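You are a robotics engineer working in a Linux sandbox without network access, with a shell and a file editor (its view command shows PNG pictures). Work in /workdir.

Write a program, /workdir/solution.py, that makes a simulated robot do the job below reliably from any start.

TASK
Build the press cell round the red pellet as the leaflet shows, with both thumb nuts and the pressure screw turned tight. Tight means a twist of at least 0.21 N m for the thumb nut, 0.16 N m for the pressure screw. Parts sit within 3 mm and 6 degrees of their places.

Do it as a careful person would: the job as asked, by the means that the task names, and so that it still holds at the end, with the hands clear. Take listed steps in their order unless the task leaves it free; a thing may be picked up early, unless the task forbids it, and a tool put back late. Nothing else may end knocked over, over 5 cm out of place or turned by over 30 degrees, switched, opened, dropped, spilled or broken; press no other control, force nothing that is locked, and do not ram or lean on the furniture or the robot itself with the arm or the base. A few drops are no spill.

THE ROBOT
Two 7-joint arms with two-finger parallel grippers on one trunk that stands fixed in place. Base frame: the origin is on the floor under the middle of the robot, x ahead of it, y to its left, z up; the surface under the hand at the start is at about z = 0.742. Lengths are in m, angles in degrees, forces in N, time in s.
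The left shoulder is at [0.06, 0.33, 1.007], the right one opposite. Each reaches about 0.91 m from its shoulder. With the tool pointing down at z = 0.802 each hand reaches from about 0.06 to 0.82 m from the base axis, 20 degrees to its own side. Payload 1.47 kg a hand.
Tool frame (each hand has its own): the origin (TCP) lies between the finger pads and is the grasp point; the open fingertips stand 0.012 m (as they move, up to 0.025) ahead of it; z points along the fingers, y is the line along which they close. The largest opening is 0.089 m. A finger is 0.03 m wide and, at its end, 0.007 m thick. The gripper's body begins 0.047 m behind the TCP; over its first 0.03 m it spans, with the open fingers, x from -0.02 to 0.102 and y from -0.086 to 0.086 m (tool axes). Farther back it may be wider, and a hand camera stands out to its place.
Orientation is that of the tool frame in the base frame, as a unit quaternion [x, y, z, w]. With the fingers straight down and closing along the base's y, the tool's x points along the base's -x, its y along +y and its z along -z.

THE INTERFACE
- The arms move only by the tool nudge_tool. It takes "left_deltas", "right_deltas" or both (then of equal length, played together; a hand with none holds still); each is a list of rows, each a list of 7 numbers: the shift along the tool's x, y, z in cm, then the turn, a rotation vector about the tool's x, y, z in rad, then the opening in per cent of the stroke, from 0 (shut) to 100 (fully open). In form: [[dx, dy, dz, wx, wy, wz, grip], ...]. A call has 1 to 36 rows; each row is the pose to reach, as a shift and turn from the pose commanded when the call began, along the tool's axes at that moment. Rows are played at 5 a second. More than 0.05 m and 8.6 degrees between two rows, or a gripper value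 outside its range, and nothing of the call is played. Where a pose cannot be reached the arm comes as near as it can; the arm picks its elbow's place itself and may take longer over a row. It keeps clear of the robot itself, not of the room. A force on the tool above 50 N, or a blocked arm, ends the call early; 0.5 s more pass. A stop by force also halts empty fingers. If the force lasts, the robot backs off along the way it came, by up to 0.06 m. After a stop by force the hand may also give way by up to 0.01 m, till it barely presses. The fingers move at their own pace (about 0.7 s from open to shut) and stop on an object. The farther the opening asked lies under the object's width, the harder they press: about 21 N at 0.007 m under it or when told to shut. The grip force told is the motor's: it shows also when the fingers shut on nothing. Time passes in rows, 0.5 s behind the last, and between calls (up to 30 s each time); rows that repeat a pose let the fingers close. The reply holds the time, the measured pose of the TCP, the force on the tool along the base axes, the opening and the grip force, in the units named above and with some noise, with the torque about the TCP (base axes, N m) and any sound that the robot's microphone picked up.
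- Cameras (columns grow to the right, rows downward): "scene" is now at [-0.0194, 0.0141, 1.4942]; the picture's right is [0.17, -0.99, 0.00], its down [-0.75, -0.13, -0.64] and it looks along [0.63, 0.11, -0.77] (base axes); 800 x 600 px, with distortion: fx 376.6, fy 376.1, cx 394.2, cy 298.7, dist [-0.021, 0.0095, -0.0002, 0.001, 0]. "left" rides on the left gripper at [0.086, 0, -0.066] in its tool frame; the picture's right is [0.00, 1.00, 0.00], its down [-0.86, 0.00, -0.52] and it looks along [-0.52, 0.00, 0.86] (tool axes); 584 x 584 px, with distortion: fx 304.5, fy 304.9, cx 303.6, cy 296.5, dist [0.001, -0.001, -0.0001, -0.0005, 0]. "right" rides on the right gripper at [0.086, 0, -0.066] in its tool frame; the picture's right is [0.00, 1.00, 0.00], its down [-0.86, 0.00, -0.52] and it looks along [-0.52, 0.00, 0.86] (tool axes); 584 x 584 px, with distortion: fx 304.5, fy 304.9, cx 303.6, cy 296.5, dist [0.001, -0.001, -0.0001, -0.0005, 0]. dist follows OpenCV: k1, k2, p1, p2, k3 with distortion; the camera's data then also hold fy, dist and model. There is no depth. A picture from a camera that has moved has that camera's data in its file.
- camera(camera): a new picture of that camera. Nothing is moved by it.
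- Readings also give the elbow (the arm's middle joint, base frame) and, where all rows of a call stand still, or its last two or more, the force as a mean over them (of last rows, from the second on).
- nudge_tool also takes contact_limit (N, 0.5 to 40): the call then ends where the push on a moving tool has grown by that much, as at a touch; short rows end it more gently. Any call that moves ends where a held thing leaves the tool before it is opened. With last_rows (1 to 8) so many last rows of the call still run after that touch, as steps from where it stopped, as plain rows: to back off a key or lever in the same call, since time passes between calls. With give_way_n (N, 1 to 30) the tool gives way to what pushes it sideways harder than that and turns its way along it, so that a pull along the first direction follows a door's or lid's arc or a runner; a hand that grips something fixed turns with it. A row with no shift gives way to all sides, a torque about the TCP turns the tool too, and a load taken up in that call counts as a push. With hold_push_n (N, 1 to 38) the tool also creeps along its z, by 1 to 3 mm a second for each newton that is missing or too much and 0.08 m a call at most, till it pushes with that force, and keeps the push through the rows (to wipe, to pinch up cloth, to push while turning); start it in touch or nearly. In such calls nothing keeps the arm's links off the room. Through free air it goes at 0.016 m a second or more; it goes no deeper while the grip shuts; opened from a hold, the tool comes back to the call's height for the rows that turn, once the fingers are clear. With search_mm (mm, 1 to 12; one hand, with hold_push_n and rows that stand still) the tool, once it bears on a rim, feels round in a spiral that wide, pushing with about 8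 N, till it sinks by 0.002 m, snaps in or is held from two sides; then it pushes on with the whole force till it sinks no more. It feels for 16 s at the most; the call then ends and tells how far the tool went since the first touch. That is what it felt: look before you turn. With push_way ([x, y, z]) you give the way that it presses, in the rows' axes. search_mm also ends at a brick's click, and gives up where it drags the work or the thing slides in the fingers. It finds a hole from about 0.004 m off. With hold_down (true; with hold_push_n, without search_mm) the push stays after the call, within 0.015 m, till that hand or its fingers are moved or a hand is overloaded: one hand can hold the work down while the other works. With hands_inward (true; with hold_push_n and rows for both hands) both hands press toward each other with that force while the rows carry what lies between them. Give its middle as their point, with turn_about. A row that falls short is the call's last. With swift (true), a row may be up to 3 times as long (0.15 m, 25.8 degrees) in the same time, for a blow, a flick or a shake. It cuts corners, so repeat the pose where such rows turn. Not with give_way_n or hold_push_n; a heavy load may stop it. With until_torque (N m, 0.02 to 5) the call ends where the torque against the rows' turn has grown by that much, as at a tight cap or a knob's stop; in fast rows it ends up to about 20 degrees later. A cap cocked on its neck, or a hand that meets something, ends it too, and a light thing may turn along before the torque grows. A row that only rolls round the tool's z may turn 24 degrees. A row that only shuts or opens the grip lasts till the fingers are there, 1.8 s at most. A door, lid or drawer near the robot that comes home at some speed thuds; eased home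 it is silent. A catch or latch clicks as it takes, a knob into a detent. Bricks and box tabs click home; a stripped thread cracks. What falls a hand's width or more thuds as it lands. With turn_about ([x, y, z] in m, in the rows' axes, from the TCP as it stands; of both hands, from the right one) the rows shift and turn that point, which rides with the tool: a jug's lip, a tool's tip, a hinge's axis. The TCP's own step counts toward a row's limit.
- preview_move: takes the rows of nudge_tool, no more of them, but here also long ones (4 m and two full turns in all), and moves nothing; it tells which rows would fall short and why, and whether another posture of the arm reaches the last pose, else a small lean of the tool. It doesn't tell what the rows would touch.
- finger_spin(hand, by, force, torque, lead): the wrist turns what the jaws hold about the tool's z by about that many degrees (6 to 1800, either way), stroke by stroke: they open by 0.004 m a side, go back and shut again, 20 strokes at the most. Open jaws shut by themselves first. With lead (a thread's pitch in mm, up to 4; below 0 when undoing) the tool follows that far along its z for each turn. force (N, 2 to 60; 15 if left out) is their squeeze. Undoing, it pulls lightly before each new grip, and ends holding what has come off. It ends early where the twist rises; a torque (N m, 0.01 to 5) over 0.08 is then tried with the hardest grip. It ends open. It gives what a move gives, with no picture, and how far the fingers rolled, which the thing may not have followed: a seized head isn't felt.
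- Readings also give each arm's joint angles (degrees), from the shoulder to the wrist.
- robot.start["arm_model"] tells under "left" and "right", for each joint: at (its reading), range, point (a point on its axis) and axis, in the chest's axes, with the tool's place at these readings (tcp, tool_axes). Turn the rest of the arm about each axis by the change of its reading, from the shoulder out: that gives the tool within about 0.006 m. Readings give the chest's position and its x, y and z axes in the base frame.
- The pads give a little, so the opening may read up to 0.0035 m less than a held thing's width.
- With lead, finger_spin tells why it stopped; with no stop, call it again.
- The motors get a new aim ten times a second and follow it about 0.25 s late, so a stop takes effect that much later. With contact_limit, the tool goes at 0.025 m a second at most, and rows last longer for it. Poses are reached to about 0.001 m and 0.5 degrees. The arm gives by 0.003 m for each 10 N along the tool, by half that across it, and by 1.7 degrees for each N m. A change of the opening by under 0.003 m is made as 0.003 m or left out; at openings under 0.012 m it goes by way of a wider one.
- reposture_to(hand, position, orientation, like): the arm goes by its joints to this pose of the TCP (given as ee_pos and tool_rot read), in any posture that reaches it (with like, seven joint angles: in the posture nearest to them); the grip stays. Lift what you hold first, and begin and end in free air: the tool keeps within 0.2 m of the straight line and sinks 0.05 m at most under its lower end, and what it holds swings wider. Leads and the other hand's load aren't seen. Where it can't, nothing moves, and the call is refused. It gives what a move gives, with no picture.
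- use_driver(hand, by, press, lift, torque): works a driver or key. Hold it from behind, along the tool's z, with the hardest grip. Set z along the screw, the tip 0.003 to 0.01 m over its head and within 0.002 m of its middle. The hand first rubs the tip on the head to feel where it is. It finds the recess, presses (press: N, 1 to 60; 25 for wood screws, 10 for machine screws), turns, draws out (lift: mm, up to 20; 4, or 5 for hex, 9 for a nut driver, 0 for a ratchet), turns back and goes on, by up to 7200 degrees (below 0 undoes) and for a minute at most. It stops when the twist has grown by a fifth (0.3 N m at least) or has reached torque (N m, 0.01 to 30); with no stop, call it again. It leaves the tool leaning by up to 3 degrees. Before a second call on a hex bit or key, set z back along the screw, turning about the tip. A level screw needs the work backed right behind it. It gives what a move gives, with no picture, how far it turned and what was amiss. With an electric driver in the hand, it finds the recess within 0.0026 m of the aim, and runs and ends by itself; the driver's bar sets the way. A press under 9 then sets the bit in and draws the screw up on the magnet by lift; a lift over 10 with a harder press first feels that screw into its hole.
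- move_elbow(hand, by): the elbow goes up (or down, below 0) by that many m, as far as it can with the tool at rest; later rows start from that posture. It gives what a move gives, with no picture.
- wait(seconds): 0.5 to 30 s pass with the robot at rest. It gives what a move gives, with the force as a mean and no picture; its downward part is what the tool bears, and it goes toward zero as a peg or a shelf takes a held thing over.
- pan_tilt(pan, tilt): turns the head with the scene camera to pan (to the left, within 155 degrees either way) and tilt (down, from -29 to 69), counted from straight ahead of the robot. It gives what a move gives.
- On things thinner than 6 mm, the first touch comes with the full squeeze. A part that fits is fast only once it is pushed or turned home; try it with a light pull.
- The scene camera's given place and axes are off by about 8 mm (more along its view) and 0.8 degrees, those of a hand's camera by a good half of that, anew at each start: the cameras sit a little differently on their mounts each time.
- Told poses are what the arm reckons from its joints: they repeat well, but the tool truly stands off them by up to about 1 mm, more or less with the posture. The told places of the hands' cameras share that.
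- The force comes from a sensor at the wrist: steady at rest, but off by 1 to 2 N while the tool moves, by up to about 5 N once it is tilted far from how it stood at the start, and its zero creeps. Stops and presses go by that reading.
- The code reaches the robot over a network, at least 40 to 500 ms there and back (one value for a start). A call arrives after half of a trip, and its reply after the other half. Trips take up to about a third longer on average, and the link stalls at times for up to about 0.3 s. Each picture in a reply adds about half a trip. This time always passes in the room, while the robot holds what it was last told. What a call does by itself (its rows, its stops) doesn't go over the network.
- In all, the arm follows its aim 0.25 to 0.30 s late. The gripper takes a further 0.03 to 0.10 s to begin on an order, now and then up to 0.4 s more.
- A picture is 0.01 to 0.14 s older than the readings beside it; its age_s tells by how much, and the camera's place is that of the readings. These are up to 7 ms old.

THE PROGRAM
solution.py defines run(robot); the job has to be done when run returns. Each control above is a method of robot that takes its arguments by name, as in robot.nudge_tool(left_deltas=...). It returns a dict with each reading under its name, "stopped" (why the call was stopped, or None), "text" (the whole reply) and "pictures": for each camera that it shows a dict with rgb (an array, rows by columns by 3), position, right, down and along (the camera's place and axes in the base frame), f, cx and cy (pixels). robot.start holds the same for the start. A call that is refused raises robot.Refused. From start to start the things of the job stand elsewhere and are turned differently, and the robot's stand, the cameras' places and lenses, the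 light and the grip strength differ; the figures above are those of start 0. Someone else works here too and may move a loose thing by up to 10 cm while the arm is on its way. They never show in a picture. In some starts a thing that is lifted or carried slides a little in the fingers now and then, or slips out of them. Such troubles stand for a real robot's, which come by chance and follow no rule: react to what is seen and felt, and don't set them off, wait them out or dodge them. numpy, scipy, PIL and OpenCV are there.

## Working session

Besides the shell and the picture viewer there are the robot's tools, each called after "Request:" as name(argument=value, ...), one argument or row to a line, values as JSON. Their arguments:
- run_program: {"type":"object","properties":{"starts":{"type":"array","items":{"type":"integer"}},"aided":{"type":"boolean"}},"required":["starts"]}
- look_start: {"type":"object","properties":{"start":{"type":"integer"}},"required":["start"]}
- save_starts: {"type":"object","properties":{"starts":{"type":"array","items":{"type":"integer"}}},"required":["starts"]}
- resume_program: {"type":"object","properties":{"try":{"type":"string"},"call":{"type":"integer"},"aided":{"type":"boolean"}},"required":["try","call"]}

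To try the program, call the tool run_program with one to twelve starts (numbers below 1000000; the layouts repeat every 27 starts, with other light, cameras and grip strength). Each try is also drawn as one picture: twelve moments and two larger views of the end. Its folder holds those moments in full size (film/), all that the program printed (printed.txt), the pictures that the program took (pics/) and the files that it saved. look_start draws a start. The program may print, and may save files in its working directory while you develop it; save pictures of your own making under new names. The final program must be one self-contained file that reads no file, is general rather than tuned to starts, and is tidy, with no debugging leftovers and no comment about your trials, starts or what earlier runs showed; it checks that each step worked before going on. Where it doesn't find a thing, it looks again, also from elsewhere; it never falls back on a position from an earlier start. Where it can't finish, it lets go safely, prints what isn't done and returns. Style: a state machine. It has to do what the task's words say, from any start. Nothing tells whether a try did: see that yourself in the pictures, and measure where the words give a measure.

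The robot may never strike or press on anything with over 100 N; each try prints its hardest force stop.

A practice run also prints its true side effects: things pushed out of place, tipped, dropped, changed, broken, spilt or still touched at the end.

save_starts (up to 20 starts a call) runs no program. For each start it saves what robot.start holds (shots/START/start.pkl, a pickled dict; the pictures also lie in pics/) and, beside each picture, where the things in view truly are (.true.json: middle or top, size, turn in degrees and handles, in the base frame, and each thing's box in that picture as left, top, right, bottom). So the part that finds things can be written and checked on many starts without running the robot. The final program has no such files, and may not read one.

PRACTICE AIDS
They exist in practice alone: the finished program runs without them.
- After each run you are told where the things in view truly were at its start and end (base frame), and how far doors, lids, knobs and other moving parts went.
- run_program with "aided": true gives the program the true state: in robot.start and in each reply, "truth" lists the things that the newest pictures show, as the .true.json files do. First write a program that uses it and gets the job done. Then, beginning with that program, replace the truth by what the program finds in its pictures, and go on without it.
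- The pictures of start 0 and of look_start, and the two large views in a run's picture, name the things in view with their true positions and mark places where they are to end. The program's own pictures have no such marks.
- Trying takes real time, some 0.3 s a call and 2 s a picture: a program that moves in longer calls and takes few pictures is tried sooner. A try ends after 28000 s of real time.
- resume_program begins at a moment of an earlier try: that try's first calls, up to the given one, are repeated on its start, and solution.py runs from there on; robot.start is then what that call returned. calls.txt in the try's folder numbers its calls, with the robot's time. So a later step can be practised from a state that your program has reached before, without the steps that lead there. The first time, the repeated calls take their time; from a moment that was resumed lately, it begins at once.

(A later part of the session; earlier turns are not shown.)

```bash
cd /workdir; cat dev/p2_parts.py
```

```text
# ------------------------------------------------------------------- the parts

# Colours as (log R/G, log B/G, log G) against the bench mat, each with its tolerance.
WHITE = [((0.29, 0.13, 0.60), (0.14, 0.14, 0.35))]
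STEEL = [((0.29, 0.13, 0.25), (0.14, 0.14, 0.75))]
BLACK = [((0.29, 0.13, -1.05), (0.20, 0.20, 0.80))]
BEIGE = [((0.42, -0.15, 0.18), (0.17, 0.17, 0.45))]
BRASS = [((0.50, -0.60, 0.10), (0.22, 0.40, 0.70)), ((0.30, -0.05, 0.75), (0.14, 0.30, 0.30))]
BLUE = [((-0.08, 0.60, -0.42), (0.30, 0.25, 0.65))]
RED = [((1.10, -0.15, -0.70), (0.45, 0.35, 0.65))]


@dataclass(eq=False)
class Kind:
    name: str
    shape: Shape
    tints: list
    face: tuple  # inner radius, radius and height of the upper face that bears the tint
    span: float  # the width that the jaws take
    grip: float  # where the fingertips go, over the underside
    rest: float = 3.7  # the underside's height over the bench, as it lies ready
    merit: float = 0.25  # how well a picture must match to show it
    clarity: float = 0.45  # the same, for its outline alone, when it has tumbled
    below: tuple = ()  # further tubes, which only show when it has tumbled
    reversible: bool = False

    def __post_init__(self):
        tubes = [*self.below, *(self.shape.tubes / MM).round(1)]
        rings = Counter((0, r, z) for _, bore, radius, foot, top in tubes for r in (bore, radius) for z in (foot, top))
        self.solid = Shape(tubes, [ring for ring, count in rings.items() if ring[1] and count == 1])
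        _, _, radius, foot, top = max(self.shape.tubes, key=lambda tube: tube[2] * (tube[4] - tube[3]))
        self.girth, self.waist = 2 * radius, foot + 0.6 * (top - foot)  # where it is taken when it has tumbled
        self.face = np.array(self.face) * MM
        self.span, self.grip, self.rest = self.span * MM, self.grip * MM, self.rest * MM
        self.height = self.shape.tubes[:, 4].max()
        self.round = self.shape.slab is None


POSTS = (-70, 70)
FRAME = Kind("frame",
             Shape([(x, 0, 7, 14.7, 105.7) for x in POSTS] + [(x, 0, 4, 105.7, 133.7) for x in POSTS],
                   [(0, 19, 14.2)] + [(x, 6.8, 105.7) for x in POSTS] + [(x, 3.5, 133.7) for x in POSTS],
                   slab=(90, 36, 0.7, 14.7)),
             STEEL, face=(0, 0, 14.7), span=14.5, grip=70, rest=0)
LOWER_INSULATOR = Kind("white insulator",
                       Shape([(0, 0, 18, 0, 7), (0, 13.5, 18, 7, 12.6)],
                             [(0, 18, 12.6), (0, 13.5, 12.1)], [(0, 18, 0.2)]),
                       WHITE, face=(13.5, 18, 12.6), span=36, grip=5.5, clarity=0.65)
ANVIL = Kind("steel anvil",
             Shape([(0, 0, 12.9, 0, 10.3), (0, 0, 6.3, 10.3, 26.2)],
                   [(0, 5.6, 26.1), (0, 12.7, 10.1)], [(0, 12.9, 0), (0, 6.4, 11.1)]),
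             STEEL, face=(0, 12.7, 10.5), span=12.7, grip=13.5, merit=0.1)
SLEEVE = Kind("beige sleeve",
              Shape([(0, 7, 17, 0, 3.2), (0, 7, 12.3, 3.2, 32.6)],
                    [(0, 12.3, 32.3), (0, 6.7, 31.8)], [(0, 17, 3.2), (0, 17, 0)]),
              BEIGE, face=(7, 12, 32.6), span=24, grip=14)
JACKET = Kind("blue jacket",
              Shape([(0, 13, 18.9, 0, 22.8)], [(0, 18.9, 22.8), (0, 13, 22)], [(0, 18.8, 0)]),
              BLUE, face=(13, 18.9, 22.8), span=36.7, grip=7, reversible=True)
PELLET = Kind("red pellet", Shape([(0, 0, 6.4, 0, 8.6)], [(0, 6.4, 8.6)], [(0, 6.4, 0.2)]),
              RED, face=(0, 6.4, 8.6), span=12.8, grip=4, clarity=0.55, below=((0, 0, 6.4, -1.4, 0),), reversible=True)
PLUNGER = Kind("brass plunger",
               Shape([(0, 0, 12.9, 18.3, 29.5), (0, 0, 6.3, 0, 18.3)],
                     [(0, 13, 29.2)], [(0, 13, 18.8), (0, 6.2, 0)]),
               BRASS, face=(0, 12.8, 29.2), span=26, grip=18)
UPPER_INSULATOR = Kind("black insulator",
                       Shape([(0, 13.5, 18, 0, 5), (0, 0, 18, 5, 12.6)],
                             [(0, 17.9, 12.3), (0, 8.9, 13.2)], [(0, 17.8, 0)]),
                       BLACK, face=(8.9, 17.9, 12.6), span=36, grip=4.5)
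BRIDGE = Kind("blue bridge",
              Shape([(0, 5, 11, 12, 17.5)],
                    [(0, 11, 17.5), (0, 5.3, 16)] + [(x, 4.6, 11.5) for x in POSTS],
                    slab=(86, 16, 0, 11.8)),
              BLUE, face=(0, 0, 11.8), span=32, grip=2)
WASHER = Kind("washer", Shape([(0, 5, 10.7, 0, 3.6)], [(0, 10.6, 3.6), (0, 5, 3.2)]),
              STEEL, face=(5, 10.6, 3.6), span=21.4, grip=-4, rest=10.7, merit=0.1, reversible=True)
PEG = Shape([(0, 0, 7, -7, 0)], [(0, 6.8, 0)], [(0, 7, -7)])  # what a washer lies ready on
NUT = Kind("thumb nut", Shape([(0, 4.6, 13.7, 5, 14.6)], [(0, 13.4, 14.6), (0, 4.6, 14.3)], [(0, 13.7, 5)]),
           BRASS, face=(4.6, 13.4, 14.6), span=27.2, grip=5, below=((0, 4.6, 9, 0, 5),))
SCREW = Kind("pressure screw",
             Shape([(0, 0, 16.6, 36, 49.6), (0, 0, 4.8, 0, 36)], [(0, 16.8, 49.2)], [(0, 16.5, 36)]),
             BLACK, face=(0, 16.5, 49.6), span=33.2, grip=36)
TWINS = {ANVIL: WASHER, PLUNGER: NUT, UPPER_INSULATOR: SCREW}  # alike in colour and girth


# --------------------------------------------------------------- finding things

def tint(colours):
    logs = np.log(colours + 4)
    return np.stack([logs[..., 0] - logs[..., 1], logs[..., 2] - logs[..., 1], logs[..., 1]], -1)


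def mat_tint(pictures):
    colours = np.vstack([picture.smooth[::4, ::4].reshape(-1, 3) for picture in pictures])
    red, green, blue = colours.T
    return tint(np.median(colours[(green > 1.15 * red) & (green > 1.03 * blue) & (green > 30)], 0))


def likeness(colours, tints, mat):
    seen = tint(colours) - mat
    return np.max([1 / (1 + (((seen - middle) / tolerance) ** 2).sum(-1) ** 2) for middle, tolerance in tints], 0)


def stencil(radius, pitch):
    ticks = np.arange(-int(radius / pitch) - 2, int(radius / pitch) + 3) * pitch
    return np.meshgrid(ticks, ticks)


def weighted_mean(image, weights, pattern=1.0):
    kernel = (pattern * weights / weights.sum()).astype(np.float32)
    return cv2.filter2D(image.astype(np.float32), -1, kernel, borderType=cv2.BORDER_CONSTANT)


def rim_votes(colours, radius, grain, pitch):
    """For each place in a plan view, how much of a circle round it is an edge."""
    x, y = stencil(radius, pitch)
    rim, twice = (1 - np.abs(np.hypot(x, y) - radius) / pitch).clip(0), 2 * np.arctan2(y, x)
    dy, dx = np.gradient(colours, axis=(0, 1))
    xx, yy, xy = (dx * dx).sum(2), (dy * dy).sum(2), (dx * dy).sum(2)
    power = xx + yy + (1.5 * grain) ** 2
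    return (weighted_mean((xx - yy) / power, rim, np.cos(twice))
            + weighted_mean(2 * xy / power, rim, np.sin(twice))).clip(0.001)


def slab_votes(alike, shown, kind, pitch):
    """For each place in a plan view, how well a slab of that colour fits there, and at which yaw."""
    length, width = kind.shape.slab[:2]
    x, y = stencil(np.hypot(length, width) + 0.02, pitch)
    yaws, votes = np.arange(0, 180, 3), []
    for yaw in yaws:
        cos, sin, _ = heading(yaw)
        beyond = np.maximum(np.abs(x * cos + y * sin) - length, np.abs(y * cos - x * sin) - width)
        inside, border = 1.0 * (beyond < 0), 1.0 * ((beyond > 0) & (beyond < 0.014))
        votes.append(weighted_mean(np.where(shown, alike, 0.4), inside) - weighted_mean(alike * shown, border))
    return np.max(votes, 0), yaws[np.argmax(votes, 0)]


def spot(picture, kind, mat, around, reach):
    """Where the picture shows things of this kind near a place and at its height, the likeliest first.

    What lies in line with a known thing is left out.
    """
    pitch, margin = (1.0 * MM, 0.02) if kind.round else (2.5 * MM, 0.1)
    x, y = stencil(reach + margin, pitch)
    foot = np.stack([around[0] + x, around[1] + y, np.full(x.shape, around[2])], -1)
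    inner, radius, face_z = kind.face
    eye, sparse = picture.camera.pos, foot[::2, ::2] + face_z * UP
    sparse = eye + (sparse - eye) * (eye[2] - BENCH_Z) / (eye[2] - sparse[..., 2:])
    shown = picture.shows(sparse.reshape(-1, 3)).reshape(sparse.shape[:2])
    shown = cv2.resize(shown.astype(np.uint8), x.shape, interpolation=cv2.INTER_NEAREST)
    alike = likeness(picture.colours(foot + face_z * UP), kind.tints, mat)
    if kind.round:
        spans = np.hypot(*stencil(radius, pitch))
        rims = [rim_votes(picture.colours(foot + z * UP), r, picture.grain, pitch) for _, r, z in kind.shape.rims]
        votes = np.prod(rims, 0) ** (1 / len(rims)) * weighted_mean(
            alike * shown, 1.0 * ((spans > inner + pitch / 2) & (spans < radius - pitch / 2)))
        yaws, spread, reaches = 0 * x, (4, 4, 0, 0, 0, 0), (3, 2, 1.5)
    else:
        votes, yaws = slab_votes(alike, shown, kind, pitch)
        spread, reaches = (10, 10, 0, 0, 0, 6), (8, 6, 4, 2.5, 1.5)
    found = []
    for _ in range(5):
        best = np.unravel_index(np.argmax(votes), votes.shape)
        if votes[best] < 0.15:
            break
        match = fit([picture], kind.shape, Pose.upright(foot[best], yaws[best]), spread, reaches)
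        found.append((votes[best] * match.score * match.share, match.pose))
        votes[np.hypot(x - x[best], y - y[best]) < margin] = 0
    return [pose for merit, pose in sorted(found, key=lambda entry: -entry[0]) if merit > kind.merit]


def spot_colour(picture, kind, mat, around, reach):
    """Where the picture shows patches of this kind's colour and size near a place, the likeliest first."""
    pitch, radius = 1.5 * MM, kind.girth / 2
    x, y = stencil(reach, pitch)
    plan = np.stack([around[0] + x, around[1] + y, np.full(x.shape, BENCH_Z + TRAY_FLOOR + 0.8 * radius)], -1)
    shown = picture.shows(plan.reshape(-1, 3)).reshape(x.shape)
    alike = likeness(picture.colours(plan), kind.tints[:1], mat) * shown
    spans = np.hypot(*stencil(2.5 * radius, pitch)) / radius
    votes = weighted_mean(alike, 1.0 * (spans < 0.8)) - weighted_mean(alike, 1.0 * (np.abs(spans - 2) < 0.5))
    found = []
    while votes.max() > 0.4 and len(found) < 3:
        best = np.unravel_index(np.argmax(votes), votes.shape)
        found.append(Pose.upright(at_height(plan[best], BENCH_Z + kind.rest)))
        votes[np.hypot(x - x[best], y - y[best]) < 2 * radius] = 0
    return found


def on_mat(picture, mat, points):
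    return np.abs(tint(picture.colours(points)) - mat)[..., :2].max(-1) < 0.14


def floor_near(pictures, mat, pos, radius):
    """The height of what a part stands on: the bench where the mat shows round it, else a tray."""
    ring = np.array([at_height(pos, BENCH_Z) + (radius + 0.008) * heading(angle) for angle in range(0, 360, 10)])
    return BENCH_Z + TRAY_FLOOR * (np.mean([on_mat(picture, mat, ring) for picture in pictures]) < 0.4)


def rims_near(pictures, mat, pos):
    """Where the mat gives way to a tray's rim, or to some other thing, near a place."""
    x, y = stencil(0.045, 1.5 * MM)
    plan = np.stack([pos[0] + x, pos[1] + y, np.full(x.shape, BENCH_Z + TRAY_RIM / 2)], -1)
    brush, free, taken = np.ones((3, 3), np.uint8), np.zeros(x.shape, bool), np.zeros(x.shape, bool)
    for picture in pictures:
        shown = cv2.erode(picture.shows(plan.reshape(-1, 3)).reshape(x.shape).astype(np.uint8), brush, iterations=2)
        bare = cv2.medianBlur(on_mat(picture, mat, plan).astype(np.uint8), 5)
        free, taken = free | (shown & bare > 0), taken | (shown > bare)
    border = taken & ~free & (cv2.dilate(free.astype(np.uint8), brush) > 0)
    return plan[border][::2]


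def measure_loose(pictures, kind, mat, guess):
    """Measures a part that stands near a guessed place: on its rest, on a tray's floor or on the bench."""
    spread = (4, 4, 4, 0, 0, 0 if kind.round else 3)
    drops = {0.0, TRAY_FLOOR - kind.rest, -kind.rest}
    match = max((fit(pictures, kind.shape, Pose(guess.pos + drop * UP, guess.rot), spread, (6, 4, 2.5, 1.5))
                 for drop in drops), key=lambda found: found.score)
    pos = match.pose.pos
    floors = floor_near(pictures, mat, pos, kind.span / 2) + np.array([0.0, kind.rest - TRAY_FLOOR])
    gaps = np.abs(floors - pos[2] - MM)
    if gaps.min() < 4 * MM:
        pos[2] = floors[np.argmin(gaps)]
    return match


def is_lookalike(pictures, kind, mat, guess, score):
    """Whether what stands near a guessed place matches an empty peg or a twin, rather than a part of this kind."""
    if kind is WASHER:
        return fit(pictures, PEG, guess, (4, 4, 4, 0, 0, 0)).score > max(0.3, 0.7 * score)
    twin = TWINS.get(kind)
    poses = spot(pictures[-1], twin, mat, at_height(guess.pos, BENCH_Z + twin.rest), 0.02) if twin else []
    matches = (measure_loose(pictures, twin, mat, pose) for pose in poses)
    return any(match.score > max(0.5, score) and apart(match.pose.pos, guess.pos) < 0.02 for match in matches)


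def measure_tumbled(pictures, kind, mat, around, standing):
    """The pose of a round part near a place, its axis in any direction, if that clearly beats the standing match."""
    shape, count = kind.solid, 12
    maps = [picture.edge_maps(count) for picture in pictures]
    x, y = stencil(0.02, 2 * MM)
    shifts = np.stack([x, y, 0 * x], -1).reshape(-1, 1, 3)
    belts = np.array([(foot + top) / 2 * UP + 0.6 * radius * heading(angle)
                      for _, _, radius, foot, top in shape.tubes for angle in range(0, 360, 45)])

    def sag(tilt):
        """How far the part's lowest point lies under the middle of its underside."""
        cos, sin, _ = heading(tilt)
        return (shape.rings[:, 1] * sin - shape.rings[:, 2] * cos).max()

    def best_shift(pose):
        edges = []
        for picture, edge_map in zip(pictures, maps):
            _, pixels, normals, _ = picture.trace(shape, pose)
            pixels = pixels + picture.project(pose.pos + shifts) - picture.project(pose.pos)
            u, v = np.rint(pixels).astype(int).clip(0, np.array(edge_map.shape[:0:-1]) - 1).T
            ways = np.rint(np.arctan2(normals[:, 1], normals[:, 0]) * count / np.pi).astype(int) % count
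            edges.append(edge_map[ways[:, None], v, u])
        colours = np.array([picture.colours(pose.outer(belts) + shifts) for picture in pictures])
        votes = likeness(colours, kind.tints, mat).mean((0, 2)) * np.vstack(edges).sum(0)
        return Pose(pose.pos + shifts[np.argmax(votes), 0], pose.rot)

    best, merit = None, evidence(pictures, shape, fit(pictures, shape, standing.pose, (4, 4, 4, 0, 0, 0)).pose)
    handicap = np.clip(300 * (standing.score - 0.4), 25, 70)  # a slight tilt always fits a little better than none
    for tilt in (0, 18, 36, 54, 72, 90) + (() if kind.reversible else (108, 144, 180)):
        for angle in np.linspace(0, 360, max(1, int(24 * heading(tilt)[1])), endpoint=False):
            rot = turn(tilt * heading(angle))
            foot = at_height(around - kind.waist * rot[:, 2], BENCH_Z + TRAY_FLOOR / 2 + sag(tilt))
            pose = fit(pictures, shape, best_shift(Pose(foot, rot)), (6, 6, 6, 20, 20, 0), (6, 4, 3, 2, 1.5)).pose
            worth = evidence(pictures, shape, pose) - handicap * (pose.tilt < 60)
            if pose.pos[2] - sag(pose.tilt) > BENCH_Z - 4.5 * MM and worth > merit:
                best, merit = pose, worth
    return best if best and evidence(pictures, shape, best, kind.clarity) > 0 else None


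def measure_seated(pictures, kind, place, rise):
    """Measures a part at its place, or caught higher up on its way there if that fits clearly better."""
    def match(height):
        guess = Pose(place.pos + height * UP, place.rot)
        return fit(pictures, kind.shape, guess, (2, 2, 3, 0, 0, 0 if kind.round else 1))

    seated = match(0.0)
    caught = max(map(match, np.arange(3.5 * MM, rise + 3.5 * MM, 3.5 * MM)), key=lambda found: found.score)
    return caught if caught.score > seated.score + 0.12 else seated


def pellet_share(pictures, mat, place):
    """How much of the pellet's face shows red at its place, down in the bore, where it has no outline."""
    _, radius, z = PELLET.face
    x, y = stencil(radius, 0.5 * MM)
    points = place.outer(np.stack([x, y, z + 0 * x], -1)[np.hypot(x, y) < radius - MM])
    colours = np.vstack([picture.colours(points)[picture.shows(points)] for picture in pictures])
    return float(np.sum(tint(colours)[:, 0] - mat[0] > 0.85) / max(len(colours), 20))


def measure_held(picture, kind, held):
    """Measures a part in the fingers; it has left the pose that it had only if that fits clearly better."""
    def match(pose, play):
        spread = (0.3, 0.3, play, 0, 0 if kind.round else play, 0)
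        return fit([picture], kind.shape, picture.tool @ pose, spread, (3, 2, 1.5))

    pads = Pose.upright([0, 0, tip_ahead(kind.span) - 4 * MM])
    changes = [Pose.upright([0, 0, down * MM]) for down in (-4, -2, 2, 3.5, 5, 6.5, 8, 10, 12)]
    if not kind.round:
        changes += [pads.moved(np.array([0, 0, 0, 0, lean, 0])) @ pads.inverse() for lean in (-12, -8, -4, 4, 8, 12)]
    same = match(held, 1.5)
    other = max((match(change @ held, 1.5) for change in changes), key=lambda found: found.score)
    return other if other.score > same.score + 0.12 else same


def lean_of(held):
    """How far a held part is turned about the line between the pads."""
    return float(np.degrees(np.arctan2(-held.rot[0, 2], -held.rot[2, 2])))
```

```bash
cd /workdir; cat dev/p1_vision.py
```

```text
"""Builds the press cell round the red pellet, as a state machine.

Each hand camera is calibrated on its own fingers.  Things are found and
measured by fitting their outlines to the pictures, set down by touch, and
checked in a new picture before the next step of the leaflet begins.
Lengths are in m, except in the tables of shapes, which are in mm.
"""
from collections import Counter
from contextlib import suppress
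from copy import copy
from dataclasses import dataclass
from itertools import product

import cv2
import numpy as np
from scipy.spatial.transform import Rotation

MM = 0.001
UP = np.array([0.0, 0.0, 1.0])
BENCH_Z = 0.742
TRAY_FLOOR, TRAY_RIM = 0.0037, 0.011


# ------------------------------------------------------------------ geometry

def turn(vector_deg):
    return Rotation.from_rotvec(np.radians(vector_deg)).as_matrix()


def heading(deg):
    return np.array([np.cos(np.radians(deg)), np.sin(np.radians(deg)), 0.0])


def bearing(vector):
    return float(np.degrees(np.arctan2(vector[1], vector[0])))


def wrapped(deg, period=360.0):
    return (deg + period / 2) % period - period / 2


def apart(a, b):
    """The level distance between two points."""
    return float(np.hypot(a[0] - b[0], a[1] - b[1]))


def at_height(point, z):
    return np.array([point[0], point[1], z])


@dataclass
class Pose:
    pos: np.ndarray
    rot: np.ndarray

    @staticmethod
    def upright(pos, yaw=0.0):
        return Pose(np.array(pos, float), turn(UP * yaw))

    @property
    def yaw(self):
        return bearing(self.rot[:, 0])

    @property
    def tilt(self):
        return float(np.degrees(np.arccos(self.rot[2, 2].clip(-1, 1))))

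    def outer(self, points):
        return np.asarray(points) @ self.rot.T + self.pos

    def inner(self, points):
        return (np.asarray(points) - self.pos) @ self.rot

    def inverse(self):
        return Pose(-self.rot.T @ self.pos, self.rot.T)

    def __matmul__(self, other):
        return Pose(self.outer(other.pos), self.rot @ other.rot)

    def moved(self, step):
        """Shifted (mm) and turned (degrees) along its own axes."""
        return self @ Pose(step[:3] * MM, turn(step[3:]))


def rays_hit_box(points, eye, box):
    """Whether the lines from the points to the eye pass through the box."""
    ray = eye - points
    ray = np.where(np.abs(ray) < 1e-9, 1e-9, ray)
    a, b = (box[0::2] - points) / ray, (box[1::2] - points) / ray
    return np.minimum(a, b).max(-1).clip(0) < np.maximum(a, b).min(-1).clip(max=1)


def rays_hit_tube(points, eye, tube):
    x, bore, radius, foot, top = tube
    ray, start = eye - points, points[:, :2] - [x, 0.0]
    rise = np.where(np.abs(ray[:, 2]) < 1e-9, 1e-9, ray[:, 2])
    a, b = (foot - points[:, 2]) / rise, (top - points[:, 2]) / rise
    first, last = np.minimum(a, b).clip(0), np.maximum(a, b).clip(max=1)
    nearest = -(start * ray[:, :2]).sum(1) / ((ray[:, :2] ** 2).sum(1) + 1e-12)
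    spans = [np.hypot(*(start + t[:, None] * ray[:, :2]).T)
             for t in (first, last, np.clip(nearest, first, last))]
    return (first < last) & (spans[2] < radius) & (np.maximum(spans[0], spans[1]) > bore)


class Shape:
    """A part's body and edges, from the middle of its underside.

    tubes: (x, bore radius, radius, foot, top); rims: round edges that show from
    above (x, radius, z); hems: those lower down; slab: (half length, half width, foot, top).
    """
    SKIN = 0.4 * MM

    def __init__(self, tubes, rims, hems=(), slab=None):
        self.tubes = np.array(tubes) * MM
        self.rims = np.array(rims) * MM
        self.rings = np.array([*rims, *hems]) * MM
        self.slab = None if slab is None else np.array(slab) * MM

    def hides(self, points, eye):
        hidden = np.zeros(len(points), bool)
        for tube in self.tubes:
            skin = self.SKIN * np.array([0, tube[1] > 0, -1, 1, -1])
            hidden |= rays_hit_tube(points, eye, tube + skin)
        if self.slab is not None:
            length, width, foot, top = self.slab + self.SKIN * np.array([-1, -1, 1, -1])
            hidden |= rays_hit_box(points, eye, np.array([-length, length, -width, width, foot, top]))
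        return hidden

    def outline(self, eye):
        """Points and directions of the edges that face the eye."""
        points, ways = [], []

        def line(a, b, spacing):
            a, b = np.array(a), np.array(b)
            count = max(2, int(np.linalg.norm(b - a) / spacing))
            points.append(np.linspace(a, b, count))
            ways.append(np.tile((b - a) / np.linalg.norm(b - a), (count, 1)))

        for x, radius, z in self.rings:
            angles = np.linspace(0, 2 * np.pi, int(16 + 2400 * radius), endpoint=False)
            cos, sin = np.cos(angles), np.sin(angles)
            points.append(np.c_[x + radius * cos, radius * sin, z + 0 * cos])
            ways.append(np.c_[-sin, cos, 0 * cos])
        for x, _, radius, foot, top in self.tubes:
            span = np.hypot(eye[0] - x, eye[1])
            if span > 2 * radius and (top - foot) * span > 0.003 * np.linalg.norm(eye):
                for side in (1, -1):
                    angle = np.arctan2(eye[1], eye[0] - x) + side * np.arccos(radius / span)
                    rim = [x + radius * np.cos(angle), radius * np.sin(angle)]
                    line(rim + [foot + 1.5 * MM], rim + [top - 1.5 * MM], 0.0015 + (top - foot) / 40)
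        if self.slab is not None:
            length, width, foot, top = self.slab
            corner = 7 * MM
            for z in (foot, top):
                for side in (1, -1):
                    line([corner - length, side * width, z], [length - corner, side * width, z], 0.004)
                    line([side * length, corner - width, z], [side * length, width - corner, z], 0.002)
        points, ways = np.vstack(points), np.vstack(ways)
        shown = ~self.hides(points, eye)
        return points[shown], ways[shown]


# ------------------------------------------------------- the hand and its camera

STROKE = 0.089
CAMERA_MOUNT = Pose(np.array([0.086, 0.0, -0.066]),
                    turn([0, -31.15, 0]) @ turn([0, 0, 90]))

# Straight edges of one finger's outline (mm, from its pad with the jaws open),
# each with the number of points that are measured on it.
FINGER_EDGES = [((-14.3, 0.0, -19.3), (-14.3, 0.0, 7.7), 14),
                ((-10.8, 0.05, 12.2), (11.2, 0.05, 12.2), 10),
                ((15.5, 2.5, 11.75), (15.5, 5.5, 11.75), 3),
                ((16.25, 6.9, 9.7), (16.25, 6.9, -1.3), 6),
                ((8.25, 13.9, -0.3), (8.25, 13.9, -19.3), 10),
                ((8.65, 19.5, -32.9), (8.65, 29.0, -42.4), 8)]
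FINGER_BOXES = np.array([(-16, 17, -0.6, 8, -28, 13), (-10, 10, 0, 15, -40, 4),
                         (-13, 14, 2, 21, -48, -22), (-13, 14, 8, 44, -62, -35)]) * MM
PALM_BOX = np.array([-22, 22, -56, 56, -150, -45]) * MM


def finger_advance(width):
    """How far the fingers stand ahead of where they are when fully open."""
    return np.sqrt(0.055 ** 2 - (width / 2 - 0.009) ** 2) - 0.04204


def tip_ahead(width):
    return 0.012 + finger_advance(width)


def finger_outline(width):
    points, ways = [], []
    for side in (1, -1):
        for a, b, count in FINGER_EDGES:
            line = np.linspace(a, b, count) * MM + [0, width / 2, finger_advance(width)]
            way = (line[-1] - line[0]) / np.linalg.norm(line[-1] - line[0])
            points.append(line * [1, side, 1])
            ways.append(np.tile(way * [side, 1, side], (count, 1)))
    return np.vstack(points), np.vstack(ways)


def hand_boxes(width):
    boxes = FINGER_BOXES + np.repeat([0, width / 2, finger_advance(width)], 2)
    return [PALM_BOX, *boxes, *(boxes[:, [0, 1, 3, 2, 4, 5]] * [1, 1, -1, -1, 1, 1])]


def sample(image, pixels, how=cv2.INTER_LINEAR):
    flat = pixels.reshape(1, -1, 2).astype(np.float32)
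    parts = [cv2.remap(image, flat[:, i:i + 30000], None, how, borderMode=cv2.BORDER_REPLICATE)
             for i in range(0, flat.shape[1], 30000)]
    return np.concatenate(parts, 1).reshape(*pixels.shape[:-1], -1)


class Picture:
    """A hand camera's picture, with the place of the tool and of the camera."""

    def __init__(self, shot, tcp, width, mount):
        self.rgb = shot["rgb"].astype(np.float32)
        self.lens = (shot["f"], shot.get("fy", shot["f"]), shot["cx"], shot["cy"],
                     *shot.get("dist", [0] * 5))
        axes = Rotation.from_matrix(np.c_[shot["right"], shot["down"], shot["along"]]).as_matrix()
        self.tool = Pose(np.array(tcp, float), axes @ CAMERA_MOUNT.rot.T)
        self.camera = self.tool @ mount
        self.width = width
        self.smooth = cv2.GaussianBlur(self.rgb, (0, 0), 0.7)
        steps = np.linalg.norm(self.smooth[:, 1:] - self.smooth[:, :-1], axis=2)
        self.grain = max(0.8, float(np.median(steps)))
        self.covers = []

    def bare(self):
        picture = copy(self)
        picture.covers = []
        return picture

    def behind(self, things):
        """The same picture, with these things (shape, pose) known to hide what lies behind them."""
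        picture = copy(self)
        picture.covers = self.covers + things
        return picture

    def to_pixels(self, points):
        """From the camera's own axes to pixels."""
        fx, fy, cx, cy, k1, k2, p1, p2, k3 = self.lens
        depth = np.maximum(points[..., 2], 0.01)
        x, y = (points[..., 0] / depth).clip(-3, 3), (points[..., 1] / depth).clip(-3, 3)
        r2 = x * x + y * y
        scale = 1 + r2 * (k1 + r2 * (k2 + r2 * k3))
        return np.stack([cx + fx * (x * scale + 2 * p1 * x * y + p2 * (r2 + 2 * x * x)),
                         cy + fy * (y * scale + 2 * p2 * x * y + p1 * (r2 + 2 * y * y))], -1)

    def project(self, points):
        return self.to_pixels(self.camera.inner(points))

    def colours(self, points):
        return sample(self.smooth, self.project(points))

    def shows(self, points):
        """Which points are in the picture, and behind neither the hand nor a known thing."""
        pixels = self.project(points)
        shown = ((pixels > 5) & (pixels < np.array(self.rgb.shape[1::-1]) - 6)).all(1)
        local, eye = self.tool.inner(points), self.tool.inner(self.camera.pos)
        for box in hand_boxes(self.width):
            shown &= ~rays_hit_box(local, eye, box)
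        for shape, pose in self.covers:
            shown &= ~shape.hides(pose.inner(points), pose.inner(self.camera.pos))
        return shown

    def trace(self, shape, pose):
        """The points of a thing's outline that are in view, with their pixels and normals; and their share."""
        points, ways = shape.outline(pose.inner(self.camera.pos))
        shown = self.shows(pose.outer(points))
        pixels, normals = with_normals(lambda p: self.project(pose.outer(p)), points[shown], ways[shown])
        return points[shown], pixels, normals, shown.mean()

    def edges(self, pixels, normals, reach, brightening=False):
        """The offset and strength of the likeliest edge across each outline point."""
        across = np.arange(-reach - 1.5, reach + 1.51, 0.5)
        along = normals[:, ::-1] * [1, -1]
        grid = (pixels[:, None, None] + across[:, None, None] * normals[:, None, None]
                + np.array([-1.0, 0.0, 1.0])[:, None] * along[:, None, None])
        profile = sample(self.rgb, grid, cv2.INTER_CUBIC).mean(2)
        step = profile[:, 2:] - profile[:, :-2]
        size = step.mean(2) if brightening else np.linalg.norm(step, axis=2)
        before, here, after, across = size[:, :-2], size[:, 1:-1], size[:, 2:], across[2:-2]
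        peaks = here * ((here >= before) & (here > after))
        pick = np.arange(len(pixels)), np.argmax(peaks * np.exp(-0.7 * (across / reach) ** 2), 1)
        bend = np.minimum(before[pick] - 2 * here[pick] + after[pick], -1e-6)
        return across[pick[1]] + (0.25 * (before[pick] - after[pick]) / bend).clip(-0.5, 0.5), peaks[pick]

    def agreement(self, pixels, normals):
        """For each outline point, from -1 to 1: whether an edge runs along it."""
        along = normals[:, ::-1] * [1, -1]
        power = [((sample(self.smooth, pixels + way) - sample(self.smooth, pixels - way)) ** 2).sum(1)
                 for way in (0.8 * normals, 0.8 * along)]
        return (power[0] - 3 * power[1]) / (power[0] + 3 * power[1] + (4 * self.grain) ** 2)

    def edge_maps(self, count):
        """For so many directions, round half a turn: how much of an edge faces that way near each pixel."""
        dy, dx = np.gradient(self.smooth, axis=(0, 1))
        total = (dx * dx + dy * dy).sum(2)
        across = [((cos * dx + sin * dy) ** 2).sum(2) for cos, sin, _ in map(heading, np.arange(count) * 180 / count)]
        shares = ((4 * np.array(across) - 3 * total) / (total + (4 * self.grain) ** 2)).clip(0)
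        return np.array([cv2.GaussianBlur(share, (0, 0), 2) for share in shares])


def with_normals(project, points, ways):
    pixels = project(points)
    along = project(points + 0.1 * MM * ways) - pixels
    along /= np.linalg.norm(along, axis=1, keepdims=True) + 1e-12
    return pixels, along[:, ::-1] * [1, -1]


def robust_step(residuals, values, spread, scale, rounds=4):
    """Least squares that discounts outliers; spread is how far each value may be from zero."""
    values, free = values.copy(), np.flatnonzero(spread)
    base = residuals(values)
    slopes = np.stack([(residuals(values + 0.01 * np.eye(len(values))[i]) - base) / 0.01 for i in free], 1)
    step = np.zeros(len(free))
    for k in range(rounds):
        weights = 1 / (1 + ((base + slopes @ step) / (scale * (2 if k == 0 else 1))) ** 2)
        prior = 1 / spread[free] ** 2
        step = -np.linalg.solve(slopes.T @ (slopes * weights[:, None]) + np.diag(prior),
                                slopes.T @ (weights * base) + prior * values[free])
    values[free] += step
    return values


def calibrate(pictures):
    """The camera's true mount, from the fingers' outline; and the share of it that fits."""
    shifts = np.stack(np.meshgrid(*[np.arange(-20, 20.1, 1.25)] * 3), -1).reshape(-1, 3)
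    votes = np.zeros(len(shifts))
    for picture in pictures:
        points, ways = finger_outline(picture.width)
        _, normals = with_normals(lambda p: picture.to_pixels(CAMERA_MOUNT.inner(p)), points, ways)
        pixels = picture.to_pixels(CAMERA_MOUNT.inner(points) - shifts[:, None] * MM)
        light = np.log(8 + picture.smooth.mean(2))
        contrast = sample(light, pixels + 3 * normals) - sample(light, pixels - 3 * normals)
        votes += contrast.clip(-0.4, 0.4).mean((1, 2))
    mounts = []
    for _ in range(5):
        best = shifts[np.argmax(votes)]
        mounts.append(refine_mount(pictures, best))
        votes[np.linalg.norm(shifts - best, axis=1) < 4] = -np.inf
    return max(mounts, key=lambda mount: mount[1])


def refine_mount(pictures, shift):
    values = np.r_[shift, np.zeros(3 + len(pictures))]
    spread = np.r_[[25.0] * 3, [2.0] * 3, [0.6] * len(pictures)]

    def outline(values, i):
        mount = CAMERA_MOUNT.moved(values[:6])
        return with_normals(lambda p: pictures[i].to_pixels(mount.inner(p)),
                            *finger_outline(pictures[i].width + values[6 + i] * MM))

    for reach in (7, 5, 4, 3, 2, 2):
        found = []
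        for i, picture in enumerate(pictures):
            pixels, normals = outline(values, i)
            offsets, strength = picture.edges(pixels, normals, reach, brightening=True)
            found.append((pixels + offsets[:, None] * normals, normals, strength > 2 * picture.grain))

        def misses(values):
            return np.concatenate([((outline(values, i)[0] - marks) * normals).sum(1)[clear]
                                   for i, (marks, normals, clear) in enumerate(found)])

        values = robust_step(misses, values, spread, reach / 5)
    return CAMERA_MOUNT.moved(values[:6]), np.sum(np.abs(misses(values)) < 0.6) / (len(pixels) * len(pictures))


# --------------------------------------------------------------- measuring things

@dataclass
class Match:
    pose: Pose
    score: float  # how well the picture's edges follow the outline, up to 1
    share: float  # how much of the outline is in view


def fit(pictures, shape, guess, spread, reaches=(4, 2.5, 1.5)):
    """Fits a shape's outline to pictures.

    spread: how far the pose may differ from the guess along (mm) and about
    (degrees) its own axes; a zero holds that value.
    """
    spread = np.array(spread, float)
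    values = np.zeros(6)
    for reach in reaches:
        found = []
        for picture in pictures:
            points, pixels, normals, _ = picture.trace(shape, guess.moved(values))
            if len(points) >= 8:
                offsets, strength = picture.edges(pixels, normals, reach)
                clear = strength > 3 * picture.grain
                found.append((picture, points[clear], (pixels + offsets[:, None] * normals)[clear], normals[clear]))
        if sum(len(entry[1]) for entry in found) < 8:
            return Match(guess, 0.0, 0.0)

        def misses(values):
            pose = guess.moved(values)
            return np.concatenate([((picture.project(pose.outer(points)) - marks) * normals).sum(1)
                                   for picture, points, marks, normals in found])

        values = robust_step(misses, values, spread / 2, reach / 2.5)
    pose = guess.moved(values)
    views = [(picture, *picture.trace(shape, pose)) for picture in pictures]
    votes = [picture.agreement(pixels, normals) for picture, points, pixels, normals, _ in views if len(points)]
    return Match(pose, float(np.concatenate(votes).mean()) if votes else 0.0, max(view[4] for view in views))


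def evidence(pictures, shape, pose, toll=0.35):
    """How many pixels of an outline run along the pictures' edges, less a toll on every pixel of it."""
    total = 0.0
    for picture in pictures:
        _, pixels, normals, _ = picture.trace(shape, pose)
        if len(pixels) > 1:
            votes = np.max([picture.agreement(pixels + off * normals, normals) for off in (-1, 0, 1)], 0)
            steps = np.linalg.norm(np.diff(pixels, axis=0, append=np.inf), axis=1)
            total += (votes - toll) @ np.minimum(steps, np.roll(steps, 1)).clip(max=6)
    return total
```

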